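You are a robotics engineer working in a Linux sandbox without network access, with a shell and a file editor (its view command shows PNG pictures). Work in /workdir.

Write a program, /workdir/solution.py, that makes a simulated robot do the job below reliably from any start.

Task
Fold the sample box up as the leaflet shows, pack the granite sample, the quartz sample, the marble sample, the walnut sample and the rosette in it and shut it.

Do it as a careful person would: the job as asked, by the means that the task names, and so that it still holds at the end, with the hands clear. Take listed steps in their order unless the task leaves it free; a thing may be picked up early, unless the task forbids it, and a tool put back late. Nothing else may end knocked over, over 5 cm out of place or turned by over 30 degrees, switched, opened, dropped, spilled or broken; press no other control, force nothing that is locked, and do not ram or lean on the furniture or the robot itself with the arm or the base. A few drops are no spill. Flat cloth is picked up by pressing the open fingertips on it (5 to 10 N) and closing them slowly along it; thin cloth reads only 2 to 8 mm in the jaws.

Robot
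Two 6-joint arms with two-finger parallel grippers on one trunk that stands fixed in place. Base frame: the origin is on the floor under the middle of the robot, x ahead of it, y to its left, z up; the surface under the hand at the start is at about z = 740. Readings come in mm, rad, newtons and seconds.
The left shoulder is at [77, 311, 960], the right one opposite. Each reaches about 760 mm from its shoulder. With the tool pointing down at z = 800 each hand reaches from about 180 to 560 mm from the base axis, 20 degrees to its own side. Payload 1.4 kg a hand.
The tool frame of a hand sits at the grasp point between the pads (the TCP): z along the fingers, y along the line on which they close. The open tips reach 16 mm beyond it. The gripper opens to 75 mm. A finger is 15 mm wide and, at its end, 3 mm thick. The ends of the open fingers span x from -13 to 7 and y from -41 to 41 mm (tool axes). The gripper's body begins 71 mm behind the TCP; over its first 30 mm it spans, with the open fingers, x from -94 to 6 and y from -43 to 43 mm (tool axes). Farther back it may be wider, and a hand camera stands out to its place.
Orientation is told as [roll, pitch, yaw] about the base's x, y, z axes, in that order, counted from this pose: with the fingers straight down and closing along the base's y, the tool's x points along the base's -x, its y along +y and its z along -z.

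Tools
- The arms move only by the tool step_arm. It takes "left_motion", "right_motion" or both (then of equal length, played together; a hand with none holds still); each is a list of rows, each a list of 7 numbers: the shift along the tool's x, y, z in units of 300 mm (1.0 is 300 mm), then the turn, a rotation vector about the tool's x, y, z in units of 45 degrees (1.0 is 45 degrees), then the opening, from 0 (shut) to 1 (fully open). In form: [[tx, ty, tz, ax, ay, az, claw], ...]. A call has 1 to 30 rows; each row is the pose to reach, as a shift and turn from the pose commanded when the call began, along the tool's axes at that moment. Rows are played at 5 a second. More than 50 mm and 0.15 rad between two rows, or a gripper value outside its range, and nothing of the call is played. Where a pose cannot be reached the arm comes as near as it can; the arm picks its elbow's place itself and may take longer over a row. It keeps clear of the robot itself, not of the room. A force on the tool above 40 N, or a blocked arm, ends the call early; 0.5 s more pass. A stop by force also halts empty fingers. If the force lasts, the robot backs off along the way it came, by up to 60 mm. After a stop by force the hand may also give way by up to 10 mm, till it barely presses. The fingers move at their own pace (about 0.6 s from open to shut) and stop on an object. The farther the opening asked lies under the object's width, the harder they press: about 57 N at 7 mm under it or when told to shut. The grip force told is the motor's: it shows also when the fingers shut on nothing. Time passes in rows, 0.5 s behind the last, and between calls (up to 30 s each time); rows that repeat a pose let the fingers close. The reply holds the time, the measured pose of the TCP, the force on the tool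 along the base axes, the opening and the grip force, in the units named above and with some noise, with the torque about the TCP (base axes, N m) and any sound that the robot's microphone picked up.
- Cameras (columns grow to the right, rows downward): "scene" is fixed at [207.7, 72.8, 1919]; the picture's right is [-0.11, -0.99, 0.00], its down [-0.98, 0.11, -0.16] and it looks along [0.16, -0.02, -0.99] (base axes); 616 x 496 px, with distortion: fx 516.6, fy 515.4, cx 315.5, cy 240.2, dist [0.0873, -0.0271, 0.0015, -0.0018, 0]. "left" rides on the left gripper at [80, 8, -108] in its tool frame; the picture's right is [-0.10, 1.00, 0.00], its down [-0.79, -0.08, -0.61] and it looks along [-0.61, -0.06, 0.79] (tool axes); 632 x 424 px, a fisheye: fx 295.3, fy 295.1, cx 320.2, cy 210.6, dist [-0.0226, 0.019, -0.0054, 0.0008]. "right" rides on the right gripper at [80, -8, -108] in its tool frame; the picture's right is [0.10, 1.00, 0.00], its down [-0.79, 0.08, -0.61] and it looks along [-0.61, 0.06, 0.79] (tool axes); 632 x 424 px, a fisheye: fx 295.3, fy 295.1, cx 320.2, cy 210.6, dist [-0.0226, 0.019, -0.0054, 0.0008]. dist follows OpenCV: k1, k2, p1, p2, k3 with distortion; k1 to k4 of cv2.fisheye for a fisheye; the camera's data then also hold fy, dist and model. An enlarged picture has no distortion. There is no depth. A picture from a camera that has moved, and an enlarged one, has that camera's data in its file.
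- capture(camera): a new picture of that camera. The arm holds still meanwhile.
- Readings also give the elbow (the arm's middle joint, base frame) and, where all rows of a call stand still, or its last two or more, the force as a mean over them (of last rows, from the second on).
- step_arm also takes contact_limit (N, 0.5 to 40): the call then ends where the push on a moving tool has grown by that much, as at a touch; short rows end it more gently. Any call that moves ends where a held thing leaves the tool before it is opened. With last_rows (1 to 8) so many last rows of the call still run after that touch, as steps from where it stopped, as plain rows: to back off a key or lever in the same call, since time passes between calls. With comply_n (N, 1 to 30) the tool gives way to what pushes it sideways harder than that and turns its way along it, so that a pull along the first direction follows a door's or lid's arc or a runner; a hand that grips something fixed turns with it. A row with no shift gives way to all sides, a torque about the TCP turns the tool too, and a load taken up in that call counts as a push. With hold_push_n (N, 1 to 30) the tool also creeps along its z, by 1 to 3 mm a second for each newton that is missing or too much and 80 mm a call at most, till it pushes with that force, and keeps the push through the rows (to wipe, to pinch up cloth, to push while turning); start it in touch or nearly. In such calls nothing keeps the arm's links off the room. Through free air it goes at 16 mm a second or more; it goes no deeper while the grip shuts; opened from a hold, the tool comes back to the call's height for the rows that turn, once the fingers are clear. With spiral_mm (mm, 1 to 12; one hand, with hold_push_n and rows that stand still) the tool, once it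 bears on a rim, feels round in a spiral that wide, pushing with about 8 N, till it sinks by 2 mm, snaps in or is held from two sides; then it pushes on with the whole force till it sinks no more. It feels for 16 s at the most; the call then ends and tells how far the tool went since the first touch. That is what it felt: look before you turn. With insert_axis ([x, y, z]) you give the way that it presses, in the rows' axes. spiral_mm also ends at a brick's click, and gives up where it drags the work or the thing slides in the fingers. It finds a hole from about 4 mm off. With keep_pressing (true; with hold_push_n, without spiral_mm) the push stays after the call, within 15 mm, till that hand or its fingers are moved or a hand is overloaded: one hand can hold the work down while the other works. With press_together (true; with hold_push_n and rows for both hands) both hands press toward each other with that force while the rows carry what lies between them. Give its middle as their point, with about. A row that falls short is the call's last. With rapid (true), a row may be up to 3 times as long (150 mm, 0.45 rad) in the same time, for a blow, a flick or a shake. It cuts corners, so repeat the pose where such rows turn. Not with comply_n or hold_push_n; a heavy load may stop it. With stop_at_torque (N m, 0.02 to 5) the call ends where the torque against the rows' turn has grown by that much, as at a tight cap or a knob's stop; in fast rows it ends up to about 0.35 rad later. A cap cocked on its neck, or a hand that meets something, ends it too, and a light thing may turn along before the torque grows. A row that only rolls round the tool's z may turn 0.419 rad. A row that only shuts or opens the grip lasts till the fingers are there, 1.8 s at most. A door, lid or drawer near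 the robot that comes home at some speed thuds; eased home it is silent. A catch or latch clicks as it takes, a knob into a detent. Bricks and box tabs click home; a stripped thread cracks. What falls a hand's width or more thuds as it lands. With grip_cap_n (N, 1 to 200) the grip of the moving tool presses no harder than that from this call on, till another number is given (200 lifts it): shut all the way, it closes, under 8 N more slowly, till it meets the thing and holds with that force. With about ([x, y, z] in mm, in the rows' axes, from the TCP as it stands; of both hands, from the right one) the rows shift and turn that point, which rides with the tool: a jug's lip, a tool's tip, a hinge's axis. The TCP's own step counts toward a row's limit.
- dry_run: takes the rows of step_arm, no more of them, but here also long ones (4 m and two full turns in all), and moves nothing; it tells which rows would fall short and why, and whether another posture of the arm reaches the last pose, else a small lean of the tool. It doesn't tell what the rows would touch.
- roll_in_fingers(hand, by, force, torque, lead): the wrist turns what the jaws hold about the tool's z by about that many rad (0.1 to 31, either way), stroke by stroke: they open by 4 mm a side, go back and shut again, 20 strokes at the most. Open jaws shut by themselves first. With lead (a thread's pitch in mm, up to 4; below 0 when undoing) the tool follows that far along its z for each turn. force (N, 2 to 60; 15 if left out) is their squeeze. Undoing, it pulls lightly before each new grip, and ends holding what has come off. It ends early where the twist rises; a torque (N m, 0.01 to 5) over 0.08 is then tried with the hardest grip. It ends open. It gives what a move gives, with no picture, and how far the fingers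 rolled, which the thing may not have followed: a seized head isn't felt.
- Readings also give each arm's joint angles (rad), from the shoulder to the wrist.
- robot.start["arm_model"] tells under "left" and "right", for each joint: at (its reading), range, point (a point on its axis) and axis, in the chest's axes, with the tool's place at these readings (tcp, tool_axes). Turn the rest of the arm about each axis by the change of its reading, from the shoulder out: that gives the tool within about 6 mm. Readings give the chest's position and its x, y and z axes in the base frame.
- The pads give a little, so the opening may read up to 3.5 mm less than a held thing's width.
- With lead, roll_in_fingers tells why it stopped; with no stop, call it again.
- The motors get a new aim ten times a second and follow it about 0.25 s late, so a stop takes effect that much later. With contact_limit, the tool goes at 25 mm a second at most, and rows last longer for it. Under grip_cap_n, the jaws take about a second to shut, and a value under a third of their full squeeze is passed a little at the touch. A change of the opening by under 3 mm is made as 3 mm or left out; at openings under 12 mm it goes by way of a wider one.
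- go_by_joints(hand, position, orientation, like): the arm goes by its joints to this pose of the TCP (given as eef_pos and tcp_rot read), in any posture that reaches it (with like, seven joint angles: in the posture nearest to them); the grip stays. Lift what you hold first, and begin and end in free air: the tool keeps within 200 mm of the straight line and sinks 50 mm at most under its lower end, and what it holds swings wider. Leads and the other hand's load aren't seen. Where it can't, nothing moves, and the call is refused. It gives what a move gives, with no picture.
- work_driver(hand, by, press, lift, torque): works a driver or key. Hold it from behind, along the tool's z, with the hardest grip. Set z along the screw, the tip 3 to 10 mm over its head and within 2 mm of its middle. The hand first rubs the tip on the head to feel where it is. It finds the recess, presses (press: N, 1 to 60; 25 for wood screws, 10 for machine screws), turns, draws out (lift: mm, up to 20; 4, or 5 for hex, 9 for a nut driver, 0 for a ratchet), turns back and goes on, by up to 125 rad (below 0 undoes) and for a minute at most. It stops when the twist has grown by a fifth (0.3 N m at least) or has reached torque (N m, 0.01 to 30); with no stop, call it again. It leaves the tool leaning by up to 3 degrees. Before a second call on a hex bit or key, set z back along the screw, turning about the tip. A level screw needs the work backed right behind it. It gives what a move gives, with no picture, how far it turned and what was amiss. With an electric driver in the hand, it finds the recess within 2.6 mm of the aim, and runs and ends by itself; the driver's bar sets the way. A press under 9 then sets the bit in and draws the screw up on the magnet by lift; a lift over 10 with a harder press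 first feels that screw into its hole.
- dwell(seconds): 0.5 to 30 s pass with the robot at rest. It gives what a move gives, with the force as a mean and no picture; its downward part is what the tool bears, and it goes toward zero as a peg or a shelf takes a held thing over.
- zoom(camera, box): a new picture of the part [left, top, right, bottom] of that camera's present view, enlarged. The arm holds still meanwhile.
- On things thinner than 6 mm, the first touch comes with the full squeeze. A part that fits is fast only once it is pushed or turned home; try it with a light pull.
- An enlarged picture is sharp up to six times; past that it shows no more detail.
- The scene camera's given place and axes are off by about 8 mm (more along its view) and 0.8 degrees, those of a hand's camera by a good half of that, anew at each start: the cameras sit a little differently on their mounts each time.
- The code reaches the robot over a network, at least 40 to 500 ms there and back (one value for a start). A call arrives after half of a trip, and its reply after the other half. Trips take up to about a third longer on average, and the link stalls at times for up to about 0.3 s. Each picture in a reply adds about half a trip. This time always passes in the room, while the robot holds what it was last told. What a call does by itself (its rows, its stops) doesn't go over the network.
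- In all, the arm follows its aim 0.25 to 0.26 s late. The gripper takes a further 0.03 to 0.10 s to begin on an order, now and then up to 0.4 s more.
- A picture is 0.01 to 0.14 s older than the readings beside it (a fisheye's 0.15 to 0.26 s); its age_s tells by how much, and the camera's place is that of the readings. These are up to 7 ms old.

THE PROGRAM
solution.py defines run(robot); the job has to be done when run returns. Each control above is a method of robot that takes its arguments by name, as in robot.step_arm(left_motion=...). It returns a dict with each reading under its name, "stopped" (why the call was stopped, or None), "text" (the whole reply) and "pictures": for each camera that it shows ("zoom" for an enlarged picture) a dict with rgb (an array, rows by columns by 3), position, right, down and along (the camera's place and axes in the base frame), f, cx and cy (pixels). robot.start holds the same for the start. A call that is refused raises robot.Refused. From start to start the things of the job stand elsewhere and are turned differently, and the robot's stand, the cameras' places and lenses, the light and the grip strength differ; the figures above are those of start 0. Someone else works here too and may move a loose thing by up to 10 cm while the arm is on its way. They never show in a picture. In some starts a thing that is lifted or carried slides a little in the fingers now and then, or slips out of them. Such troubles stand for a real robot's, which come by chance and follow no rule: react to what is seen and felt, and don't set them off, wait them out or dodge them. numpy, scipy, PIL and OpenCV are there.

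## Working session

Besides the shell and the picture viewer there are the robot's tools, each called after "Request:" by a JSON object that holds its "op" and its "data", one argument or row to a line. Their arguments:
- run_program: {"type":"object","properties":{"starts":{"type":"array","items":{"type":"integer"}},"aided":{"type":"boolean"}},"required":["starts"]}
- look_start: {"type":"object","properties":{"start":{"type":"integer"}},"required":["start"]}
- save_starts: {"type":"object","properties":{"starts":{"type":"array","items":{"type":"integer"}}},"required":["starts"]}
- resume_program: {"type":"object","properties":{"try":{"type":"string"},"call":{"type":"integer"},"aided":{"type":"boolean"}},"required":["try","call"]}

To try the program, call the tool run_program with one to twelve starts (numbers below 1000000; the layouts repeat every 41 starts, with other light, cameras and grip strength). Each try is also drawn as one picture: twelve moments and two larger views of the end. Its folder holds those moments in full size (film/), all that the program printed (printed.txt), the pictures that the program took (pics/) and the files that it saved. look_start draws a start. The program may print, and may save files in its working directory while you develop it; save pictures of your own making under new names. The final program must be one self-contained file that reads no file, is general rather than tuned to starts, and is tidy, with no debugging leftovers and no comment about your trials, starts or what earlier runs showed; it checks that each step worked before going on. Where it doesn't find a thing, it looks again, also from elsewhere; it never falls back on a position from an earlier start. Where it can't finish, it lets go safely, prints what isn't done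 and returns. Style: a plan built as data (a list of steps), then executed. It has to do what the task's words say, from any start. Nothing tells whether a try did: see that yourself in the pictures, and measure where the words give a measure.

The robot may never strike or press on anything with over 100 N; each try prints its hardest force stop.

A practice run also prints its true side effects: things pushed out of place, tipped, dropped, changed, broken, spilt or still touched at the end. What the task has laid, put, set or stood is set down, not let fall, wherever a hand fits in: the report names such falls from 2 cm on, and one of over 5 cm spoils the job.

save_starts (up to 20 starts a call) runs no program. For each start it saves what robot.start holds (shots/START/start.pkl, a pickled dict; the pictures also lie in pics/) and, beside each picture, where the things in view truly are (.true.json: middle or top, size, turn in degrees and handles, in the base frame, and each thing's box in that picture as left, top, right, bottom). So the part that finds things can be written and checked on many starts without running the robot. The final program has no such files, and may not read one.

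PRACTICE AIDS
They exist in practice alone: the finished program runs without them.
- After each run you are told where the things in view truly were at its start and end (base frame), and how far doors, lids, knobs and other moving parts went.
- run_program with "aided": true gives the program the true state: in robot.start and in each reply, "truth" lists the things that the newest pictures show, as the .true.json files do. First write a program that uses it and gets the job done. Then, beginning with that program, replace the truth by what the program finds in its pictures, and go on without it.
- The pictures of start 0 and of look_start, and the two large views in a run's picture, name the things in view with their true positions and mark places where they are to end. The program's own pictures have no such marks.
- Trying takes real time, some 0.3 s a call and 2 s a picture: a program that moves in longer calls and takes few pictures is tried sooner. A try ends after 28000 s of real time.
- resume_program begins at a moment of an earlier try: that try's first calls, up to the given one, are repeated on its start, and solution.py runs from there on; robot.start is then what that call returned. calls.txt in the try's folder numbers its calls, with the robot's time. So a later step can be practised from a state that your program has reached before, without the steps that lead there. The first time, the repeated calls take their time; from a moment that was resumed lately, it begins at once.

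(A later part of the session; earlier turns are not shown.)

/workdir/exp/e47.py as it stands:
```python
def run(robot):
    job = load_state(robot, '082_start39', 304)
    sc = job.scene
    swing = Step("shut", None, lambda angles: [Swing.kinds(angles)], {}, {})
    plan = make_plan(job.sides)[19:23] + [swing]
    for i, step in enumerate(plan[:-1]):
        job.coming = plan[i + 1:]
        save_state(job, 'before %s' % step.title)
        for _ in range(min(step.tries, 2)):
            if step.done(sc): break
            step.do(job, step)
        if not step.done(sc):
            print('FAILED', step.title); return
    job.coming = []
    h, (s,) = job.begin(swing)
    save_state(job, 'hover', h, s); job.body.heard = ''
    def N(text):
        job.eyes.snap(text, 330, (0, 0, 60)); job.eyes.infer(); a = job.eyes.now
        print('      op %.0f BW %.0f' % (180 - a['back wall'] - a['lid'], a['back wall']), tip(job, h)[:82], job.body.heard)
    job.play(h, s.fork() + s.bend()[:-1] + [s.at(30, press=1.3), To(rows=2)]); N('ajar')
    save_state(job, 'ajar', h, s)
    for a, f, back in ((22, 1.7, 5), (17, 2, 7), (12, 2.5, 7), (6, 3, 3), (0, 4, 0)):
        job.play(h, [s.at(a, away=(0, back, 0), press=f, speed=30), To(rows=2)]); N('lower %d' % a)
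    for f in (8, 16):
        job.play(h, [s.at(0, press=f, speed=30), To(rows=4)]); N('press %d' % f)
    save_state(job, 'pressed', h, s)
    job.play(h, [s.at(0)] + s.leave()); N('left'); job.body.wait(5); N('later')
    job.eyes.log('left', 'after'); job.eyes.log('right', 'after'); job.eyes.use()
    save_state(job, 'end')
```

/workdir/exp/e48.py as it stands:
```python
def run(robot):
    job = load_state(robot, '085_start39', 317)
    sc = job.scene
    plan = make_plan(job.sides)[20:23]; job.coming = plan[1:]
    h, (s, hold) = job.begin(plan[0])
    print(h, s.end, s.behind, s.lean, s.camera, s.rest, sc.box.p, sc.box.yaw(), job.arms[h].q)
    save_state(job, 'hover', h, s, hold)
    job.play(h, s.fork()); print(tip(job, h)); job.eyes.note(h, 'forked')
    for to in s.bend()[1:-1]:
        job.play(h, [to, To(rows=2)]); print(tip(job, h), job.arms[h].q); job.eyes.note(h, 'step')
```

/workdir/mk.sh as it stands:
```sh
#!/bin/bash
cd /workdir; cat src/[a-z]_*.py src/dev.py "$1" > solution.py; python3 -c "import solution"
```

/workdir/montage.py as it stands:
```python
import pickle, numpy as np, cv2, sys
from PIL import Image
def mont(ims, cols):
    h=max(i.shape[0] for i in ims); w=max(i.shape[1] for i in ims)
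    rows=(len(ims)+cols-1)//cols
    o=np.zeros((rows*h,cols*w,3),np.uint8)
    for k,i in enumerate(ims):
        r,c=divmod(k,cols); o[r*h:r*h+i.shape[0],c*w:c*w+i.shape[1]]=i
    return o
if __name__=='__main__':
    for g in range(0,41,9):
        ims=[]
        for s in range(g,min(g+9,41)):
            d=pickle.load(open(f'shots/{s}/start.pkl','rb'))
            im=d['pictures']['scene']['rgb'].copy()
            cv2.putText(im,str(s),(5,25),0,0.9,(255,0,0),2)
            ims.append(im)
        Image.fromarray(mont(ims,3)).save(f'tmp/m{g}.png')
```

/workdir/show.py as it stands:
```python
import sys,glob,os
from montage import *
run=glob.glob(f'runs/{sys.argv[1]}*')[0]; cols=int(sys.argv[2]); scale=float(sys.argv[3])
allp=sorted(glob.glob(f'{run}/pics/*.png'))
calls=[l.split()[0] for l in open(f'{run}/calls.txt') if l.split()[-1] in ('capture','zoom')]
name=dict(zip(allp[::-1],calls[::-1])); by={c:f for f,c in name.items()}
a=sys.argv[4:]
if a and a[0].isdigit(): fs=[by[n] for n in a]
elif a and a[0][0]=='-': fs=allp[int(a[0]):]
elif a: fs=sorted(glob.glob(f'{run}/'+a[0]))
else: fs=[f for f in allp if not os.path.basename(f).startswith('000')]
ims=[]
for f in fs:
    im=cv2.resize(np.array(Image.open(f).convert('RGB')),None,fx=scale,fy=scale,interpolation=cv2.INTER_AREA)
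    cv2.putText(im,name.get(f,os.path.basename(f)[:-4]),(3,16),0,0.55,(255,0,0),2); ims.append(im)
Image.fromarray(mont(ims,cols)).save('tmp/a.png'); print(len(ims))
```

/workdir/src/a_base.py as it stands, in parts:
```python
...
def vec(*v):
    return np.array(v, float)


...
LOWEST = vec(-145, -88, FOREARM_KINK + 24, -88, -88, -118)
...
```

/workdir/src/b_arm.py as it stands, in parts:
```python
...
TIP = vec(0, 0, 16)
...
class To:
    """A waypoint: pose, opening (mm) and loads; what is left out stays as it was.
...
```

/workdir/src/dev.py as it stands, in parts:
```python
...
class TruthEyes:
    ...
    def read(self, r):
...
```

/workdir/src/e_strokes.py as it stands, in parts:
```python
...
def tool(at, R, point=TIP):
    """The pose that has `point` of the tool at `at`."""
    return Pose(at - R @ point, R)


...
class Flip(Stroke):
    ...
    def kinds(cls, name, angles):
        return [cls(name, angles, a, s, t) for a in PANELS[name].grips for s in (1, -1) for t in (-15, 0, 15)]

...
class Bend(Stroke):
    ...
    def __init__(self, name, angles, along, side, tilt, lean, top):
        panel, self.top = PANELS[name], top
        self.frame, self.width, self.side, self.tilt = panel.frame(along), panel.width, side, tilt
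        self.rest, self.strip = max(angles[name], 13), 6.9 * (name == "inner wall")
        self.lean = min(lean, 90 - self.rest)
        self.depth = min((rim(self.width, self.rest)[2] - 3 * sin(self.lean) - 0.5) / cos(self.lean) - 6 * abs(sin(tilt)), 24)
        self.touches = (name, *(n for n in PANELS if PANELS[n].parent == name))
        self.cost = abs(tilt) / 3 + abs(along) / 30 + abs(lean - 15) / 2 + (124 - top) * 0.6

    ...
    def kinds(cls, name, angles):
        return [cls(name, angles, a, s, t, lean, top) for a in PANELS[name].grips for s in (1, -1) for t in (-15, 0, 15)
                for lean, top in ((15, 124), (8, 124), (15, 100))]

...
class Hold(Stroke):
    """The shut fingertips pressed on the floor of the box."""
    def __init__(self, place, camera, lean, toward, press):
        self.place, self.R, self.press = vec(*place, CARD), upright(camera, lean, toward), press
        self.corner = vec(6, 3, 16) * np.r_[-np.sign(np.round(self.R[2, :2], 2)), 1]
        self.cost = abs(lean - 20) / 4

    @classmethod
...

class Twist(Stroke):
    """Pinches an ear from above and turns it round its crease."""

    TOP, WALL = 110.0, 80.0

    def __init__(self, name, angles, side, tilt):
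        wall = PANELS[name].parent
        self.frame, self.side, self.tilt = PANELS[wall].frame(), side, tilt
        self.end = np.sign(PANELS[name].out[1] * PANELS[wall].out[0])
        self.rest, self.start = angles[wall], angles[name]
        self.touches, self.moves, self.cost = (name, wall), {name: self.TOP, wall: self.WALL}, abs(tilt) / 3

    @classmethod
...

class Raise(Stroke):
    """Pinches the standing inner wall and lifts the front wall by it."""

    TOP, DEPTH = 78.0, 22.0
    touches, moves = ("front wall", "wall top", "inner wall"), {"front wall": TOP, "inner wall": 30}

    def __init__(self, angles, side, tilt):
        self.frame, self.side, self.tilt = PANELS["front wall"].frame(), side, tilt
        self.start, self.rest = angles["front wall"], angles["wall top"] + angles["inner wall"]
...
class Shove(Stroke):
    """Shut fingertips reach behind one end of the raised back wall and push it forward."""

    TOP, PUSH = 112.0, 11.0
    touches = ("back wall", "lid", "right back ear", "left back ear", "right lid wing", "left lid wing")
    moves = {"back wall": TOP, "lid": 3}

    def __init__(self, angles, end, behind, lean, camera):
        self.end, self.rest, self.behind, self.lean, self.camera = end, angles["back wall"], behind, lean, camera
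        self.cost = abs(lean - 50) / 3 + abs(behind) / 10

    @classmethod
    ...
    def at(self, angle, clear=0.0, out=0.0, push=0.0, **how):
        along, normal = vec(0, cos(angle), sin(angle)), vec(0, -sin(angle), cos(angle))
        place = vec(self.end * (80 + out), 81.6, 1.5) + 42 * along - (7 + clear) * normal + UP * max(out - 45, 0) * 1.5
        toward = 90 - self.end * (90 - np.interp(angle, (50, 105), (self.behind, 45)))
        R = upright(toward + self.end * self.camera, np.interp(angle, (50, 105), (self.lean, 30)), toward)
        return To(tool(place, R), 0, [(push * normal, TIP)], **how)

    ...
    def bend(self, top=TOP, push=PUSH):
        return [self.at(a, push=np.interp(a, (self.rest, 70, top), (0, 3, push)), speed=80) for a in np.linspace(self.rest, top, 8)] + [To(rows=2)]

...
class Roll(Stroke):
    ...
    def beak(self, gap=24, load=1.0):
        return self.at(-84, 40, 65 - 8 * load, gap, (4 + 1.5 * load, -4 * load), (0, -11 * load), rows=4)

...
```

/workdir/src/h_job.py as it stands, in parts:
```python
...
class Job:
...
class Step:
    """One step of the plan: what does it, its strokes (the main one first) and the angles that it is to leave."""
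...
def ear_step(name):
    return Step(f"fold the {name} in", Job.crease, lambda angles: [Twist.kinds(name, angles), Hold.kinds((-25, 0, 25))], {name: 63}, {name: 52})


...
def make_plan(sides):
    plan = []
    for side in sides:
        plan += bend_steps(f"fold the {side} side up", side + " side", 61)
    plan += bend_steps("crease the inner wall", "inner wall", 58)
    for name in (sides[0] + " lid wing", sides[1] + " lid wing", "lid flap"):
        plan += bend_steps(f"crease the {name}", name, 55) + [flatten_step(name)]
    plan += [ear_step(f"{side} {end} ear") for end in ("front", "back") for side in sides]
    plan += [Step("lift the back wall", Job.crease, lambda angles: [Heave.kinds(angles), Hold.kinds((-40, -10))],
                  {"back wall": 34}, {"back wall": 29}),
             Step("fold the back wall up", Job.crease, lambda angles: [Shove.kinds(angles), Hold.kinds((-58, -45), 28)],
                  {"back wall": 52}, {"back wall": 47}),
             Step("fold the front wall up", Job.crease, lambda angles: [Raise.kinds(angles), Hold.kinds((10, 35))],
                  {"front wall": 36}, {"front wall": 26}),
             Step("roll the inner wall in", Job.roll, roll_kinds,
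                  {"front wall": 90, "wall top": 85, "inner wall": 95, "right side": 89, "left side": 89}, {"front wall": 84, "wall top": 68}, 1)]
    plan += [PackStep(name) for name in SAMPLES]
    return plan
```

Request:
{"op": "resume_program", "data": {
  "try": "085_start39",
  "call": 317,
  "aided": true
}}

```text
start 39: the program ran to its end; ended at 755 s after 27 calls; force stops 0; side effects: sample box is still touched; sample box back is still touched; picture: runs/086_start39/film.png
truly, at the start (base frame, mm): sample box middle [420.0, -113.0, 741.0], turned -165.0 degrees; granite sample middle [377.0, 186.0, 750.0], turned 70.0 degrees; sample box inside top [420.0, -114.0, 743.0], turned -165.0 degrees; quartz sample middle [477.0, 130.0, 750.0], turned -102.0 degrees; marble sample middle [259.0, 308.0, 750.0], turned 135.0 degrees; walnut sample middle [607.0, 226.0, 749.0], turned -94.0 degrees; rosette middle [506.0, 245.0, 750.0], turned -142.0 degrees; sample box right front ear middle [275.0, -39.0, 741.0], turned to -0.0 degrees (shut 90.0, open 0.0); sample box inner wall middle [378.0, 47.0, 741.0], turned to -0.0 degrees (shut 90.0, open 0.0); sample box right side middle [301.0, -143.0, 741.0], turned to 0.0 degrees (shut 90.0, open 0.0); sample box front wall middle [393.0, -9.0, 741.0], turned to -0.0 degrees (shut 90.0, open 0.0); sample box wall top middle [386.0, 19.0, 741.0], turned to -0.0 degrees (shut 90.0, open 0.0); sample box left front ear middle [511.0, 22.0, 741.0], turned to -0.0 degrees (shut 90.0, open 0.0); sample box right back ear middle [328.0, -246.0, 741.0], turned to 0.0 degrees (shut 90.0, open 0.0); sample box back wall middle [447.0, -216.0, 741.0], turned to -0.0 degrees (shut 90.0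, open 0.0); sample box left side middle [538.0, -82.0, 741.0], turned to 0.0 degrees (shut 90.0, open 0.0)
truly, at the end (base frame, mm): sample box middle [381.0, -80.0, 741.0], turned -149.0 degrees; granite sample middle [377.0, 186.0, 750.0], turned 70.0 degrees; sample box inside top [382.0, -81.0, 743.0], turned -149.0 degrees; quartz sample middle [477.0, 130.0, 750.0], turned -102.0 degrees; marble sample middle [259.0, 308.0, 750.0], turned 135.0 degrees; walnut sample middle [607.0, 226.0, 749.0], turned -94.0 degrees; rosette middle [506.0, 245.0, 750.0], turned -142.0 degrees; sample box right back ear middle [346.0, -183.0, 776.0], turned to 105.9 degrees (shut 90.0, open 0.0); sample box left front ear middle [407.0, 42.0, 776.0], turned to 62.1 degrees (shut 90.0, open 0.0); sample box front wall middle [327.0, 13.0, 742.0], turned to 0.3 degrees (shut 90.0, open 0.0); sample box back wall middle [421.0, -147.0, 767.0], turned to 97.5 degrees (shut 90.0, open 0.0); sample box wall top middle [312.0, 37.0, 742.0], turned to 1.0 degrees (shut 90.0, open 0.0); sample box right lid wing middle [325.0, -165.0, 869.0], turned to 90.0 degrees (shut 90.0, open 0.0); sample box left side middle [474.0, -25.0, 765.0], turned to 64.0 degrees (shut 90.0, open 0.0); sample box inner wall middle [305.0, 50.0, 765.0], turned to 63.4 degrees (shut 90.0, open 0.0); sample box right side middle [288.0, -135.0, 765.0], turned to 64.0 degrees (shut 90.0, open 0.0)
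truly, parts that move: sample box right front ear turns from 90 (shut) to 0 (open) degrees: -0 at the start, -0 to 62.8 on the way, 62.8 at the end; sample box inner wall turns from 90 (shut) to 0 (open) degrees: -0 at the start, -0 to 63.4 on the way, 63.4 at the end; sample box right side turns from 90 (shut) to 0 (open) degrees: 0 at the start, 0 to 70.4 on the way, 64 at the end; sample box front wall turns from 90 (shut) to 0 (open) degrees: -0 at the start, -0 to 0.4 on the way, 0.3 at the end; sample box wall top turns from 90 (shut) to 0 (open) degrees: -0 at the start, -0 to 1 on the way, 1 at the end; sample box left front ear turns from 90 (shut) to 0 (open) degrees: -0 at the start, -0 to 62.2 on the way, 62.1 at the end; sample box right back ear turns from 90 (shut) to 0 (open) degrees: 0 at the start, 0 to 105.9 on the way, 105.9 at the end; sample box back wall turns from 90 (shut) to 0 (open) degrees: -0 at the start, -0 to 97.5 on the way, 97.5 at the end
right 1 0 50 -90 29.1 [399.5 -79.6 740. ] -136.64629513683556 [-24.6  20.7 143.9  -8.3 -44.   32.5]
[state 328 t=-1] hover
r tip [ 84.  127.6   5.5] goal [ 80.  125.6   8.8] F [ 4.1 -0.7  2. ] w 0.0 g 41 off 5/0.01
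#330 right forked: box [403, -84, 741] y223 t0 RBE=62 LFE=62 RW=95 LS=62 IW=63 BW=29 LID=-2
r tip [ 84.9 118.8  17.4] goal [ 80.  117.9  23.7] F [ 1.1  1.3 -2.4] w 0.0 g 41 off 11/0.04 [ -9.7  34.8 140.  -29.9 -35.3  49.8]
#332 right step: box [403, -84, 741] y223 t0 RBE=65 LFE=62 RW=95 LS=62 IW=63 BW=47 RS=63
r tip [ 85.3 112.1  23.4] goal [ 80.  112.6  30.7] F [ 1.3  0.7 -3.7] w 0.0 g 40 off 16/0.06 [ -9.2  32.7 138.8 -24.  -35.9  47.4]
#334 right step: box [403, -84, 742] y223 t0 RBE=72 LFE=62 RW=95 LS=62 IW=63 BW=57 RS=62
r tip [ 86.2 102.7  28.6] goal [ 80.  105.9  36.4] F [ 1.8  0.6 -4.3] w 0.0 g 41 off 18/0.07 [ -7.6  31.8 129.9  -3.8 -36.5  35.3]
#336 right step: box [403, -84, 742] y223 t0 RBE=79 LFE=62 RW=95 LS=62 IW=63 BW=69 RS=62
r tip [86.6 94.  33.8] goal [80.  98.2 40.7] F [ 1.7  3.2 -1.1] w 0.0 g 40 off 23/0.09 [ -5.4  32.8 121.7  11.7 -35.9  24.8]
#338 right step: box [402, -84, 741] y223 t0 RBE=83 LFE=62 RW=95 LS=62 IW=63 BW=77 RS=62
r tip [87.  78.2 39.2] goal [80.  89.8 43.3] F [ 2.2  3.4 -1.2] w 0.0 g 41 off 28/0.11 [ -2.1  34.5 114.3  25.1 -34.2  16.3]
#340 right step: box [399, -83, 741] y221 t0 RBE=91 LFE=62 RW=94 BW=91 LS=63 IW=63 RS=63
r tip [91.7 59.1 42.6] goal [80.  81.1 44.1] F [1.1 3.6 0.9] w 0.0 g 41 off 28/0.11 [  1.7  36.5 108.6  36.  -32.1   8.4]
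#342 right step: box [389, -82, 741] y215 t0 RBE=101 LFE=62 BW=96 RW=91 LS=64 IW=63 RS=64
r tip [99.5 43.8 41. ] goal [80.  72.3 43.1] F [2.1 4.1 0.9] w 0.0 g 42 off 27/0.11 [  4.   37.  107.9  39.8 -30.5   5.9]
#344 right step: box [381, -80, 741] y211 t0 RBE=106 LFE=62 BW=98 RW=90 LS=64 IW=63 RS=64
```

```bash
cd /workdir; R=$(ls runs | tail -1); echo $R; python3 show.py ${R:0:3} 4 0.5 -8
```

```text
086_start39
8
```

View /workdir/tmp/a.png

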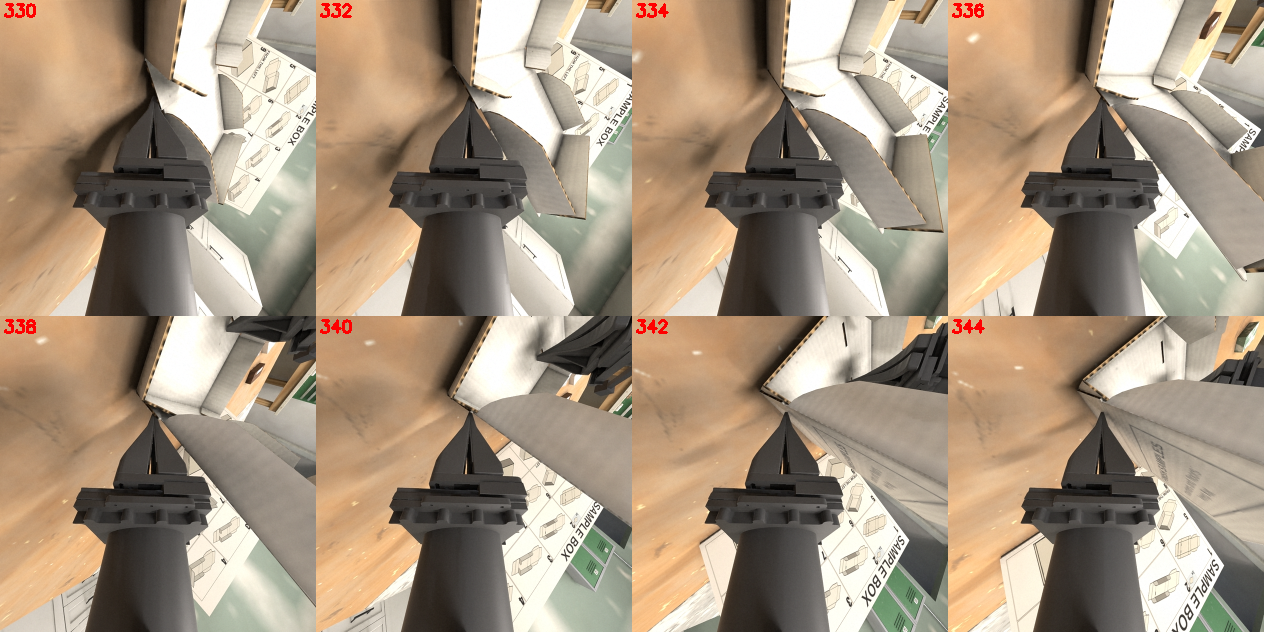

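```bash
cd /workdir && python3 - <<'E'
s=open('src/e_strokes.py').read()
s=s.replace("TOP, PUSH = 112.0, 11.0","TOP, PUSH = 110.0, 9.0")
s=s.replace("return To(tool(place, R), 0, [(push * normal, TIP)], **how)","return To(tool(place, R), 0, [(push * (normal - vec(0.7 * self.end, 0, 0)), TIP)], **how)")
s=s.replace("        self.cost = abs(lean - 20) / 4\n","        self.cost = abs(lean - 20) / 4 + abs(place[0]) / 6\n")
s=s.replace('push it forward."""','push it toward the holding hand."""')
open('src/e_strokes.py','w').write(s)
s=open('exp/e47.py').read()
s=s.replace("'082_start39', 304","'085_start39', 317").replace("[19:23]","[20:23]").replace("min(step.tries, 2)","min(step.tries, 3)")
open('exp/e47.py','w').write(s)
E
./mk.sh exp/e47.py
```

```text
(no output)
```

Request:
{"op": "resume_program", "data": {
  "try": "085_start39",
  "call": 317,
  "aided": true
}}

```text
start 39: the program crashed; ended at 882 s after 57 calls; force stops 0; side effects: sample box inner is still touched; picture: runs/087_start39/film.png
truly, at the start (base frame, mm): sample box middle [420.0, -113.0, 741.0], turned -165.0 degrees; granite sample middle [377.0, 186.0, 750.0], turned 70.0 degrees; sample box inside top [420.0, -114.0, 743.0], turned -165.0 degrees; quartz sample middle [477.0, 130.0, 750.0], turned -102.0 degrees; marble sample middle [259.0, 308.0, 750.0], turned 135.0 degrees; walnut sample middle [607.0, 226.0, 749.0], turned -94.0 degrees; rosette middle [506.0, 245.0, 750.0], turned -142.0 degrees; sample box right front ear middle [275.0, -39.0, 741.0], turned to -0.0 degrees (shut 90.0, open 0.0); sample box inner wall middle [378.0, 47.0, 741.0], turned to -0.0 degrees (shut 90.0, open 0.0); sample box right side middle [301.0, -143.0, 741.0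], turned to 0.0 degrees (shut 90.0, open 0.0); sample box front wall middle [393.0, -9.0, 741.0], turned to -0.0 degrees (shut 90.0, open 0.0); sample box wall top middle [386.0, 19.0, 741.0], turned to -0.0 degrees (shut 90.0, open 0.0); sample box left front ear middle [511.0, 22.0, 741.0], turned to -0.0 degrees (shut 90.0, open 0.0); sample box right back ear middle [328.0, -246.0, 741.0], turned to 0.0 degrees (shut 90.0, open 0.0); sample box back wall middle [447.0, -216.0, 741.0], turned to -0.0 degrees (shut 90.0, open 0.0); sample box left side middle [538.0, -82.0, 741.0], turned to 0.0 degrees (shut 90.0, open 0.0)
truly, at the end (base frame, mm): sample box middle [422.0, -152.0, 741.0], turned -159.0 degrees; granite sample middle [377.0, 186.0, 750.0], turned 70.0 degrees; sample box inside top [422.0, -153.0, 743.0], turned -159.0 degrees; quartz sample middle [477.0, 130.0, 750.0], turned -102.0 degrees; marble sample middle [259.0, 308.0, 750.0], turned 135.0 degrees; walnut sample middle [607.0, 226.0, 749.0], turned -94.0 degrees; rosette middle [506.0, 245.0, 750.0], turned -142.0 degrees; sample box inner wall middle [384.0, -53.0, 811.0], turned to 61.1 degrees (shut 90.0, open 0.0); sample box wall top middle [381.0, -45.0, 785.0], turned to 0.7 degrees (shut 90.0, open 0.0); sample box left front ear middle [467.0, -40.0, 776.0], turned to 70.5 degrees (shut 90.0, open 0.0); sample box front wall middle [387.0, -61.0, 762.0], turned to 53.3 degrees (shut 90.0, open 0.0); sample box right side middle [322.0, -190.0, 765.0], turned to 65.5 degrees (shut 90.0, open 0.0); sample box right front ear middle [314.0, -99.0, 776.0], turned to 70.6 degrees (shut 90.0, open 0.0); sample box left side middle [522.0, -113.0, 765.0], turned to 65.1 degrees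 (shut 90.0, open 0.0); sample box back wall middle [457.0, -244.0, 760.0], turned to 46.2 degrees (shut 90.0, open 0.0); sample box right back ear middle [376.0, -263.0, 776.0], turned to 71.3 degrees (shut 90.0, open 0.0)
truly, parts that move: sample box right front ear turns from 90 (shut) to 0 (open) degrees: -0 at the start, -0 to 81.1 on the way, 70.6 at the end; sample box inner wall turns from 90 (shut) to 0 (open) degrees: -0 at the start, -0 to 63.4 on the way, 61.1 at the end; sample box right side turns from 90 (shut) to 0 (open) degrees: 0 at the start, 0 to 66.7 on the way, 65.5 at the end; sample box front wall turns from 90 (shut) to 0 (open) degrees: -0 at the start, -0 to 93.9 on the way, 53.3 at the end; sample box wall top turns from 90 (shut) to 0 (open) degrees: -0 at the start, -1.4 to 1 on the way, 0.7 at the end; sample box left front ear turns from 90 (shut) to 0 (open) degrees: -0 at the start, -0 to 103.6 on the way, 70.5 at the end; sample box right back ear turns from 90 (shut) to 0 (open) degrees: 0 at the start, 0 to 123.1 on the way, 71.3 at the end; sample box back wall turns from 90 (shut) to 0 (open) degrees: -0 at the start, -0 to 104.6 on the way, 46.2 at the end
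[state 317 t=712] before fold the back wall up
Shove r tip [63.2 76.1 45.8] goal [80.  73.8 43.3] F [3.2 6.3 0.9] w 0.0 g 41 off 38/0.15
#331 right top: box [404, -83, 741] y224 t0 RBE=112 BW=100 RW=85 IW=63 RFE=63 LFE=62 RS=65
#334 right {'back wall': 52}: box [405, -83, 741] y223 t0 RW=85 RBE=65 RFE=63 LFE=62 IW=63 RS=64 LS=64 BW=46
Shove r tip [66.  71.1 48.8] goal [80.  73.8 43.3] F [4.3 5.8 1.7] w 0.0 g 41 off 33/0.12
#343 right top: box [405, -83, 741] y224 t0 RBE=123 RW=78 BW=105 LFE=62 IW=63 RFE=63 RS=67
#346 right {'back wall': 52}: box [405, -83, 741] y224 t0 RW=78 RBE=72 LFE=62 RFE=63 IW=63 LS=64 RS=64 BW=50
[state 346 t=-1] before fold the front wall up
Raise l tip [ -0.8 -90.   81.3] goal [  0.  -86.7  84.3] F [ 0.2 -5.8 -2.1] w 2.2 g 54 off 18/0.09
#355 left top: box [405, -83, 741] y224 t0 IW=35 RBE=72 FW=73 RS=64 BW=50 LFE=81 RFE=81 LBE=72
#358 left {'front wall': 36}: box [405, -83, 741] y224 t0 IW=52 RBE=72 RS=64 BW=50 FW=40 LFE=63 RW=78 RFE=63
[state 358 t=-1] before roll the inner wall in
70 0 lead 0.0 l tip [-59.1 -84.5  36.8] goal [-58.  -84.3  39.4] F [-0.8 -6.5  2.1] w 71.2 g 1 off 25/0.10
  <373 step_arm of 6 rows: stopped in row 6 (left hand): the arm was blocked (hand on something outsid | >
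l tip [-61.  -73.3  51. ] goal [-61.  -73.3  51. ] F [-1.6  0.4  0.4] w 24.2 g 0 off 0/0.00 | r tip [-7.  19.9  6. ] goal [-7.  19.9  6. ] F [ 0.8 -0.4 -0.2] w 0.0 g 42 off 0/0.00
#374 left beak: box [422, -152, 741] y201 t0 IW=61 LFE=71 FW=54 RS=66 RFE=71 LS=65 BW=46 RBE=71
Traceback (most recent call last):
  File "solution.py", line 1961, in run
    step.do(job, step)
    ~~~~~~~^^^^^^^^^^^
  File "solution.py", line 1636, in roll
    if not ok or abs(self.backing(hand, roll, box)[2] - 38) > 11: raise Trouble('beak')
                                                                  ^^^^^^^^^^^^^^^^^^^^^
<run_path>.Trouble: beak
```

```bash
cd /workdir; cut -c1-150 runs/087_start39/printed.txt | grep -v "^l tip\|^r tip" | head -16
```

```text
[state 317 t=712] before fold the back wall up
Shove r tip [63.2 76.1 45.8] goal [80.  73.8 43.3] F [3.2 6.3 0.9] w 0.0 g 41 off 38/0.15
#331 right top: box [404, -83, 741] y224 t0 RBE=112 BW=100 RW=85 IW=63 RFE=63 LFE=62 RS=65
#334 right {'back wall': 52}: box [405, -83, 741] y223 t0 RW=85 RBE=65 RFE=63 LFE=62 IW=63 RS=64 LS=64 BW=46
Shove r tip [66.  71.1 48.8] goal [80.  73.8 43.3] F [4.3 5.8 1.7] w 0.0 g 41 off 33/0.12
#343 right top: box [405, -83, 741] y224 t0 RBE=123 RW=78 BW=105 LFE=62 IW=63 RFE=63 RS=67
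#346 right {'back wall': 52}: box [405, -83, 741] y224 t0 RW=78 RBE=72 LFE=62 RFE=63 IW=63 LS=64 RS=64 BW=50
[state 346 t=-1] before fold the front wall up
Raise l tip [ -0.8 -90.   81.3] goal [  0.  -86.7  84.3] F [ 0.2 -5.8 -2.1] w 2.2 g 54 off 18/0.09
#355 left top: box [405, -83, 741] y224 t0 IW=35 RBE=72 FW=73 RS=64 BW=50 LFE=81 RFE=81 LBE=72
#358 left {'front wall': 36}: box [405, -83, 741] y224 t0 IW=52 RBE=72 RS=64 BW=50 FW=40 LFE=63 RW=78 RFE=63
[state 358 t=-1] before roll the inner wall in
70 0 lead 0.0 l tip [-59.1 -84.5  36.8] goal [-58.  -84.3  39.4] F [-0.8 -6.5  2.1] w 71.2 g 1 off 25/0.10
  <373 step_arm of 6 rows: stopped in row 6 (left hand): the arm was blocked (hand on something outsid | >
#374 left beak: box [422, -152, 741] y201 t0 IW=61 LFE=71 FW=54 RS=66 RFE=71 LS=65 BW=46 RBE=71
Traceback (most recent call last):
```

```bash
cd /workdir; cat tmp/e_strokes_tuck.py | sed -n '/^class Tuck/,/^class Prop/p' | head -60; for r in 074 075 076 077; do echo == $r; grep "^#" runs/${r}_start39/printed.txt | cut -c1-125 | head -12; done
```

```text
class Tuck(Stroke):
    """The upper finger swings the lid up from behind; the lower one comes round the lid's edge and folds the wing
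    under. The jaws then squeeze lid and wing, draw the back wall upright and lead the wing into the box."""

    ALONG, GRIP, END, SQUEEZE = 80.0, 62.0, 28.0, 15
    touches = ("back wall", "lid", "lid flap", "right lid wing", "left lid wing")

    def __init__(self, wing, angles, lean, turn):
        self.sign, self.start = SIDES[wing], (angles["back wall"], 180 - angles["back wall"] - angles["lid"])
        self.lean, self.turn = lean, turn
        along = rz(-turn) @ rx(-self.GRIP) @ vec(0, -1, 0)
        self.twist = np.degrees(np.arctan2(along @ ry(lean - 90) @ UP, -along[1]))
        jaws = unit(np.cross(rz(turn) @ along, rz(turn) @ ry(lean) @ UP))
        self.gap = 23.7 / np.hypot(*jaws[1:])
        self.inset = 13 - self.gap * jaws[0]
        self.cost = abs(lean - 52) / 4 + abs(turn - 12) / 5

    @classmethod
    def kinds(cls, wing, angles):
        return [cls(wing, angles, lean, turn) for lean in (44, 52, 60) for turn in (-8, 2, 12, 22)]

    def at(self, back, opening, gap, inset=18.0, clear=0.0, away=(0, 0, 0), push=0.0, pull=0.0, **how):
        twist = np.interp(opening, (self.GRIP, 95), (self.twist, 0))
        turn, along = (np.interp(opening, (80, 135), ends) for ends in ((self.turn, min(self.turn, -10)), (self.ALONG, 50)))
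        R = rx(max(self.GRIP - opening, 0)) @ rz(turn) @ ry(self.lean) @ upright(-90 - twist)
        spread = gap or self.gap
        finger = np.array([(x, y, -z) for z in np.arange(0, 36.0) for x in (6, -6 - z) for y in (0, 3 + z / 5.6)]) @ R.T
        normal = rx(-opening) @ UP
        sunk = (finger @ normal)[finger[:, 0] < max(inset, 10) + 1.5].min()
        place = lid_point(back, opening, along, sunk - 1.5 - clear) + vec(92.4 - inset, 0, 0) + away
        pose = tool(place, R, vec(0, spread / 2, 16))
        hinge = pose.inv() @ (lid_point(back, opening, 0) + vec(80, 0, 0))
        flip, mirror = vec(self.sign, 1, 1), vec(1, self.sign, 1)
        loads = [(vec(-self.sign * push, 0, 0), TIP), (pull * vec(0, -1, -1), hinge * mirror)]
        return To(Pose(pose.p * flip, pose.R * np.outer(flip, mirror)), gap, loads, **how)

    def land(self):
        return [self.at(*self.start, 55, clear=12, away=(35, 0, 0)), self.at(*self.start, 55, clear=12, speed=80)]

    def swing(self):
        way = np.linspace(self.start, (68, self.GRIP), 9)
        return [self.at(back, opening, np.interp(opening, (self.GRIP, 90), (self.gap + 16, 55)),
                        np.interp(opening, (self.GRIP, 90), (10, 18)), speed=80) for back, opening in way]

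    def fold(self):
        return self.at(68, self.GRIP, self.gap + 4, self.inset, push=4, speed=25)

    def held(self, back, opening):
        return self.at(back, opening, 0, self.inset, push=5, pull=np.interp(back, (68, 90), (0.3, 1.2)), speed=40)

    def lower(self):
        return [self.held(90, opening) for opening in np.linspace(self.GRIP, self.END, 5)]

    def leave(self):
        loose = 88, self.END, self.gap + 10, self.inset
        return [self.at(*loose, rows=3), self.at(*loose, away=(32, 0, 10), speed=50), self.at(*loose, away=(60, 0, 50))]

    def keys(self):
        return [self.at(*self.start, 55, clear=12, away=(50, -15, 45)), self.land()[-1], self.swing()[4], self.fold(),
                self.lower()[-1], self.leave()[-1]]
== 074
#555 left beside: box [364, -29, 741] y264 t0 LW=64 RW=63 LBE=86 RBE=85 BW=44 FLAP=70 LS=89 RS=89
#559 left 0: box [364, -29, 741] y264 t0 RW=70 LW=71 LBE=83 RBE=83 LID=-2 BW=30 FLAP=70 RS=89 LS=89
#562 left (52, 110): box [364, -29, 741] y264 t0 RW=70 LW=71 LBE=83 RBE=83 LS=89 LID=-2 BW=30 RS=89 FLAP=70
#565 left (62, 88): box [364, -29, 741] y264 t0 RBE=83 LBE=83 RW=70 LW=71 LS=89 RS=89 BW=30 LID=-2 WT=81
#567 left (72, 70): box [364, -29, 741] y264 t0 LBE=83 RBE=83 LS=89 RS=89 RW=70 LW=71 BW=30 LID=-2 WT=81
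#569 left (82, 59): box [364, -29, 741] y264 t0 LS=89 RS=89 LBE=83 RBE=83 RW=70 BW=30 LW=71 WT=81 IW=98
#571 left (88, 52): box [364, -29, 741] y264 t0 LS=89 RS=89 RBE=83 LBE=83 BW=30 RW=70 WT=81 LW=71 IW=98
#573 left (90, 45): box [364, -29, 741] y264 t0 LS=89 RS=89 RBE=83 LBE=83 BW=30 WT=81 IW=98 RW=70 FW=90
#575 left (90, 36): box [364, -29, 741] y264 t0 LS=89 RS=89 RBE=83 LBE=83 BW=30 WT=81 IW=98 FW=90 RW=70
#577 left (90, 27): box [364, -29, 741] y264 t0 LS=89 RS=89 RBE=83 LBE=83 BW=30 WT=81 IW=98 FW=90 RW=70
#579 left: box [364, -29, 741] y264 t0 LS=89 RS=89 LBE=83 RBE=83 RFE=90 LW=71 RW=70 WT=81 IW=98
#580 left after: box [364, -29, 741] y264 t0 LS=89 RS=89 LBE=83 RBE=83 LFE=90 RFE=90 LW=71 RW=70 WT=81
== 075
#557 2: box [364, -29, 741] y264 t0 LW=64 RW=63 LBE=86 RBE=85 BW=44 FLAP=70 LS=89 RS=89
#559 -2: box [364, -29, 741] y264 t0 RW=64 LW=65 RBE=85 LBE=86 BW=44 FLAP=70 LS=89 RS=89
#561 -6: box [364, -29, 741] y264 t0 LW=69 RW=68 RBE=85 LBE=85 BW=44 FLAP=70 RS=89 LS=89
#563 -10: box [364, -29, 741] y264 t0 LW=74 RW=72 RBE=85 LBE=85 BW=44 FLAP=70 RS=89 LS=89
#565 -14: box [364, -29, 741] y264 t0 LW=80 RW=79 RBE=85 LBE=85 BW=43 FLAP=70 RS=89 LS=89
#567 -18: box [364, -29, 741] y264 t0 RW=84 LW=85 RBE=85 LBE=85 BW=42 FLAP=70 RS=89 LS=89
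#569 -22: box [364, -29, 741] y264 t0 RW=90 LW=90 RBE=85 LBE=85 BW=42 FLAP=70 RS=89 LS=89
#571 -26: box [364, -29, 741] y264 t0 RW=93 LW=96 RBE=85 LBE=85 BW=41 FLAP=70 RS=89 LS=89
#573 -30: box [364, -29, 741] y264 t0 RW=95 LW=101 LBE=85 RBE=85 BW=40 FLAP=70 RS=89 LS=89
#575 3s: box [364, -29, 741] y264 t0 RW=96 LW=102 LBE=85 RBE=85 BW=40 FLAP=70 RS=89 LS=89
#577 pull 10: box [364, -29, 741] y264 t0 RW=70 LW=71 LBE=82 RBE=82 LID=-2 BW=27 LS=89 RS=89 FLAP=70
#579 pull 20: box [364, -29, 741] y264 t0 RW=70 LW=71 LBE=82 RBE=82 LID=-2 BW=27 LS=89 RS=89 FLAP=70
== 076
#556 beside: box [364, -29, 741] y264 t0 LW=72 RW=69 LBE=85 RBE=85 LID=-2 BW=44 FLAP=70 RS=89 LS=89
#558 push 1: box [364, -29, 741] y264 t0 RW=80 LW=81 LBE=86 RBE=86 LID=-2 BW=45 FLAP=70 LS=89 RS=89
#560 push 3: box [364, -29, 741] y264 t0 RW=80 LW=81 LBE=86 RBE=86 LID=-2 BW=45 FLAP=70 RS=89 LS=89
#562 push 5.5: box [364, -29, 741] y264 t0 RW=86 LW=81 LBE=86 RBE=86 LID=-2 BW=46 FLAP=70 RS=89 LS=89
#564 push 8: box [364, -29, 741] y264 t0 RW=96 LW=88 RBE=86 LBE=86 LID=-2 BW=46 FLAP=70 RS=89 LS=89
#566 (52, 110): box [365, -30, 741] y264 t0 RW=70 LW=71 LBE=83 RBE=83 LID=-3 BW=29 LS=89 FLAP=70 RS=89
#568 (62, 88): box [365, -30, 741] y264 t0 LBE=83 RBE=83 LW=71 RW=70 BW=29 LS=89 RS=89 LID=-3 FLAP=70
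#570 (72, 70): box [365, -30, 741] y264 t0 LBE=83 RBE=83 LS=89 RS=89 BW=29 RW=70 LW=71 LID=-3 RFE=90
#572 (82, 59): box [365, -30, 741] y264 t0 LBE=83 RBE=83 LS=89 RS=89 BW=29 RW=70 LW=71 RFE=90 WT=81
#574 (88, 52): box [365, -30, 741] y264 t0 LBE=83 RBE=83 LS=89 RS=89 BW=29 RFE=90 WT=81 RW=70 LW=71
#576 (90, 45): box [365, -30, 741] y264 t0 RBE=83 LBE=83 LS=89 RS=89 BW=29 RFE=90 WT=81 IW=98 FW=90
#578 (90, 36): box [365, -30, 741] y264 t0 LS=89 RS=89 LBE=83 RBE=83 BW=29 RFE=90 WT=81 IW=98 FW=90
== 077
#553 landed: box [364, -29, 741] y264 t0 LW=64 RW=63 LBE=86 RBE=85 BW=44 FLAP=70 RS=89
#555 s1: box [364, -29, 741] y264 t0 RW=63 LW=64 LBE=87 RBE=87 BW=63 FLAP=70 RS=89 LS=89
#557 s2: box [364, -29, 741] y264 t0 LW=64 RW=63 RBE=89 LBE=89 LID=2 RS=89 LS=89 BW=84 FLAP=70
#559 s3: box [364, -29, 741] y264 t0 RW=85 LW=85 LBE=90 RBE=90 LID=10 RS=89 LS=89 FLAP=70 BW=90
#561 fold: box [362, -29, 741] y264 t0 LW=124 RW=116 LID=10 RBE=90 LBE=90 RS=89 LS=89 FLAP=70 BW=90
#563 squeeze: box [362, -29, 742] y264 t0 LW=154 RW=146 LID=14 RBE=90 LBE=90 RS=89 LS=89 FLAP=70 BW=90
#564 left sq: box [362, -29, 741] y264 t0 LW=157 RW=150 LID=15 RBE=90 LBE=90 RS=89 LS=89 FLAP=70 BW=90
#565 right sq: box [362, -29, 741] y264 t0 LW=157 RW=151 LID=15 RBE=90 LBE=90 RS=89 LS=89 FLAP=70 BW=90
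#567 lower 0: box [344, -27, 741] y263 t0 LW=160 RW=157 LID=24 RBE=90 LBE=90 RS=89 LS=89 FLAP=70 BW=90
#569 lower 1: box [343, -26, 741] y263 t0 LW=160 RW=158 LID=32 RBE=90 LBE=90 RS=89 LS=89 FLAP=70 BW=90
#571 lower 2: box [343, -26, 741] y263 t0 LW=160 RW=158 LID=41 RS=89 LS=89 RBE=90 LBE=90 FLAP=70 BW=90
#573 lower 3: box [342, -26, 741] y263 t0 LW=160 RW=158 RS=89 LS=89 LID=50 RBE=90 LBE=90 FLAP=70 RFE=90
```

```bash
cd /workdir && python3 - <<'E'
s=open('src/e_strokes.py').read()
s=s.replace("TOP, PUSH = 110.0, 9.0","TOP, PUSH = 95.0, 4.5")
s=s.replace("np.interp(a, (self.rest, 70, top), (0, 3, push))","np.interp(a, (self.rest, 70, top), (0, 2.5, push))")
s=s.replace("    TOP, WALL = 110.0, 80.0\n","    WALL = 80.0\n")
s=s.replace("        self.rest, self.start = angles[wall], angles[name]\n","        self.rest, self.start, self.top = angles[wall], angles[name], 127.0 if \"back\" in name else 110.0\n")
a,b=s.index("class Twist"),s.index("class Raise")
s=s[:a]+s[a:b].replace("self.TOP","self.top")+s[b:]
s=s.replace("(4 + 1.5 * load, -4 * load), (0, -11 * load), rows=4)","(4 + 1.2 * load, -3.5 * load), (0, -9 * load), rows=4)")
open('src/e_strokes.py','w').write(s)
s=open('src/h_job.py').read()
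s=s.replace('{"back wall": 52}, {"back wall": 47}','{"back wall": 44}, {"back wall": 40}')
s=s.replace('''    return Step(f"fold the {name} in", Job.crease, lambda angles: [Twist.kinds(name, angles), Hold.kinds((-25, 0, 25))], {name: 63}, {name: 52})''','''    rest = 72 if "back" in name else 63
    return Step(f"fold the {name} in", Job.crease, lambda angles: [Twist.kinds(name, angles), Hold.kinds((-25, 0, 25))], {name: rest}, {name: rest - 5})''')
open('src/h_job.py','w').write(s)
s=open('exp/e47.py').read()
s=s.replace("'085_start39', 317","'082_start39', 304").replace("[20:23]","[17:23]")
open('exp/e47.py','w').write(s)
E
./mk.sh exp/e47.py
```

```text
(no output)
```

Request:
{"op": "resume_program", "data": {
  "try": "082_start39",
  "call": 304,
  "aided": true
}}

```text
start 39: the program crashed; ended at 946 s after 84 calls; force stops 0; side effects: none; picture: runs/088_start39/film.png
truly, at the start (base frame, mm): sample box middle [420.0, -113.0, 741.0], turned -165.0 degrees; granite sample middle [377.0, 186.0, 750.0], turned 70.0 degrees; sample box inside top [420.0, -114.0, 743.0], turned -165.0 degrees; quartz sample middle [477.0, 130.0, 750.0], turned -102.0 degrees; marble sample middle [259.0, 308.0, 750.0], turned 135.0 degrees; walnut sample middle [607.0, 226.0, 749.0], turned -94.0 degrees; rosette middle [506.0, 245.0, 750.0], turned -142.0 degrees; sample box right front ear middle [275.0, -39.0, 741.0], turned to -0.0 degrees (shut 90.0, open 0.0); sample box inner wall middle [378.0, 47.0, 741.0], turned to -0.0 degrees (shut 90.0, open 0.0); sample box right side middle [301.0, -143.0, 741.0], turned to 0.0 degrees (shut 90.0, open 0.0); sample box front wall middle [393.0, -9.0, 741.0], turned to -0.0 degrees (shut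 90.0, open 0.0); sample box wall top middle [386.0, 19.0, 741.0], turned to -0.0 degrees (shut 90.0, open 0.0); sample box left front ear middle [511.0, 22.0, 741.0], turned to -0.0 degrees (shut 90.0, open 0.0); sample box right back ear middle [328.0, -246.0, 741.0], turned to 0.0 degrees (shut 90.0, open 0.0); sample box back wall middle [447.0, -216.0, 741.0], turned to -0.0 degrees (shut 90.0, open 0.0); sample box left side middle [538.0, -82.0, 741.0], turned to 0.0 degrees (shut 90.0, open 0.0)
truly, at the end (base frame, mm): sample box middle [405.0, -81.0, 741.0], turned -135.0 degrees; granite sample middle [377.0, 186.0, 750.0], turned 70.0 degrees; sample box inside top [406.0, -83.0, 743.0], turned -135.0 degrees; quartz sample middle [477.0, 130.0, 750.0], turned -102.0 degrees; marble sample middle [259.0, 308.0, 750.0], turned 135.0 degrees; walnut sample middle [607.0, 226.0, 749.0], turned -94.0 degrees; rosette middle [506.0, 245.0, 750.0], turned -142.0 degrees; sample box right lid wing middle [459.0, -264.0, 842.0], turned to 94.7 degrees (shut 90.0, open 0.0); sample box right front ear middle [282.0, -74.0, 775.0], turned to 62.6 degrees (shut 90.0, open 0.0); sample box right back ear middle [407.0, -200.0, 776.0], turned to 73.3 degrees (shut 90.0, open 0.0); sample box front wall middle [330.0, -5.0, 742.0], turned to 0.9 degrees (shut 90.0, open 0.0); sample box left front ear middle [400.0, 43.0, 776.0], turned to 62.0 degrees (shut 90.0, open 0.0); sample box inner wall middle [300.0, 26.0, 765.0], turned to 63.3 degrees (shut 90.0, open 0.0); sample box wall top middle [310.0, 16.0, 742.0], turned to 0.9 degrees (shut 90.0, open 0.0); sample box right side middle [329.0, -156.0, 765.0], turned to 66.0 degrees (shut 90.0, open 0.0); sample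 box left side middle [482.0, -6.0, 765.0], turned to 65.2 degrees (shut 90.0, open 0.0)
truly, parts that move: sample box right front ear turns from 90 (shut) to 0 (open) degrees: -0 at the start, -0 to 62.8 on the way, 62.6 at the end; sample box inner wall turns from 90 (shut) to 0 (open) degrees: -0 at the start, -0 to 63.4 on the way, 63.3 at the end; sample box right side turns from 90 (shut) to 0 (open) degrees: 0 at the start, 0 to 74.4 on the way, 66 at the end; sample box front wall turns from 90 (shut) to 0 (open) degrees: -0 at the start, -0 to 3.1 on the way, 0.9 at the end; sample box wall top turns from 90 (shut) to 0 (open) degrees: -0 at the start, -0 to 1 on the way, 0.9 at the end; sample box left front ear turns from 90 (shut) to 0 (open) degrees: -0 at the start, -0 to 62.2 on the way, 62 at the end; sample box right back ear turns from 90 (shut) to 0 (open) degrees: 0 at the start, 0 to 125.4 on the way, 73.3 at the end; sample box back wall turns from 90 (shut) to 0 (open) degrees: -0 at the start, -1.4 to 92.1 on the way, 92.1 at the end
[state 304 t=682] before fold the right back ear in
Twist l tip [79.  62.1 34.4] goal [76.3 58.8 34. ] F [ 1.9 -2.3  0.8] w 2.4 g 54 off 6/0.04
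#319 left top: box [459, -80, 741] y90 t0 RBE=125 RS=74 LFE=62 LS=71 RFE=63 IW=63
#322 left {'right back ear': 72}: box [459, -79, 742] y90 t0 RBE=73 RS=71 LFE=62 RFE=63 LS=71 IW=63
[state 322 t=-1] before fold the left back ear in
  <329 step_arm of 30 rows: stopped in row 7 (right hand): the held thing left the tool; the commanded  | >
Twist r tip [-79.   90.6  33.8] goal [-79.   90.6  33.8] F [ 0.2 -0.6  0.2] w 4.0 g 0 off 0/0.00
#330 right top: box [460, -81, 741] y91 t0 LBE=64 RS=71 RFE=63 LS=72 RBE=73 LW=96
#333 right {'left back ear': 72}: box [460, -76, 742] y91 t0 LBE=63 RS=71 RFE=63 LS=71 RBE=73 IW=63 LW=96
Twist r tip [-74.   70.2  31.1] goal [-76.3  58.8  34. ] F [-0.2  0.   1. ] w 2.4 g 54 off 13/0.05
#347 right top: box [454, -77, 741] y87 t0 LBE=122 RS=71 LS=71 RFE=63 RBE=73 IW=63
#350 right {'left back ear': 72}: box [458, -80, 742] y90 t0 LBE=71 RS=71 RFE=63 LS=71 RBE=73 LW=96 IW=63
[state 350 t=-1] before lift the back wall
Heave r tip [-90.9  97.9 117. ] goal [-90.   98.2 120.6] F [-0.1  5.8 -1.3] w 2.2 g 54 off 22/0.07
#367 right top: box [380, -149, 741] y195 t0 LW=98 LID=-5 LBE=83 RS=67 BW=76 RFE=63 LS=66 FLAP=90 RBE=83
#370 right {'back wall': 34}: box [380, -149, 741] y195 t0 LW=96 LID=-3 FLAP=90 RS=67 RFE=63 LBE=71 RBE=73 LFE=62 LS=66 BW=33
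[state 370 t=-1] before fold the back wall up
Shove r tip [76.9 84.2 43.7] goal [80.  84.9 43.9] F [ 2.4  5.  -0.5] w 0.0 g 41 off 22/0.09
#385 right top: box [405, -81, 741] y225 t0 RBE=94 RW=95 RFE=63 IW=63 BW=92 LFE=62 RS=66
#388 right {'back wall': 44}: box [405, -81, 741] y225 t0 RW=95 RFE=63 RBE=73 LFE=62 IW=63 RS=66 LS=65
[state 388 t=-1] before fold the front wall up
Traceback (most recent call last):
  File "solution.py", line 1962, in run
    step.do(job, step)
    ~~~~~~~^^^^^^^^^^^
  File "solution.py", line 1604, in crease
    hand, strokes = self.begin(step)
                    ~~~~~~~~~~^^^^^^
  File "solution.py", line 1564, in begin
    cast = self.arrange(step)
  File "solution.py", line 1543, in arrange
    self.clear_away()
    ^^^^^^^^^^^^^^^
AttributeError: 'Job' object has no attribute 'clear_away'
```

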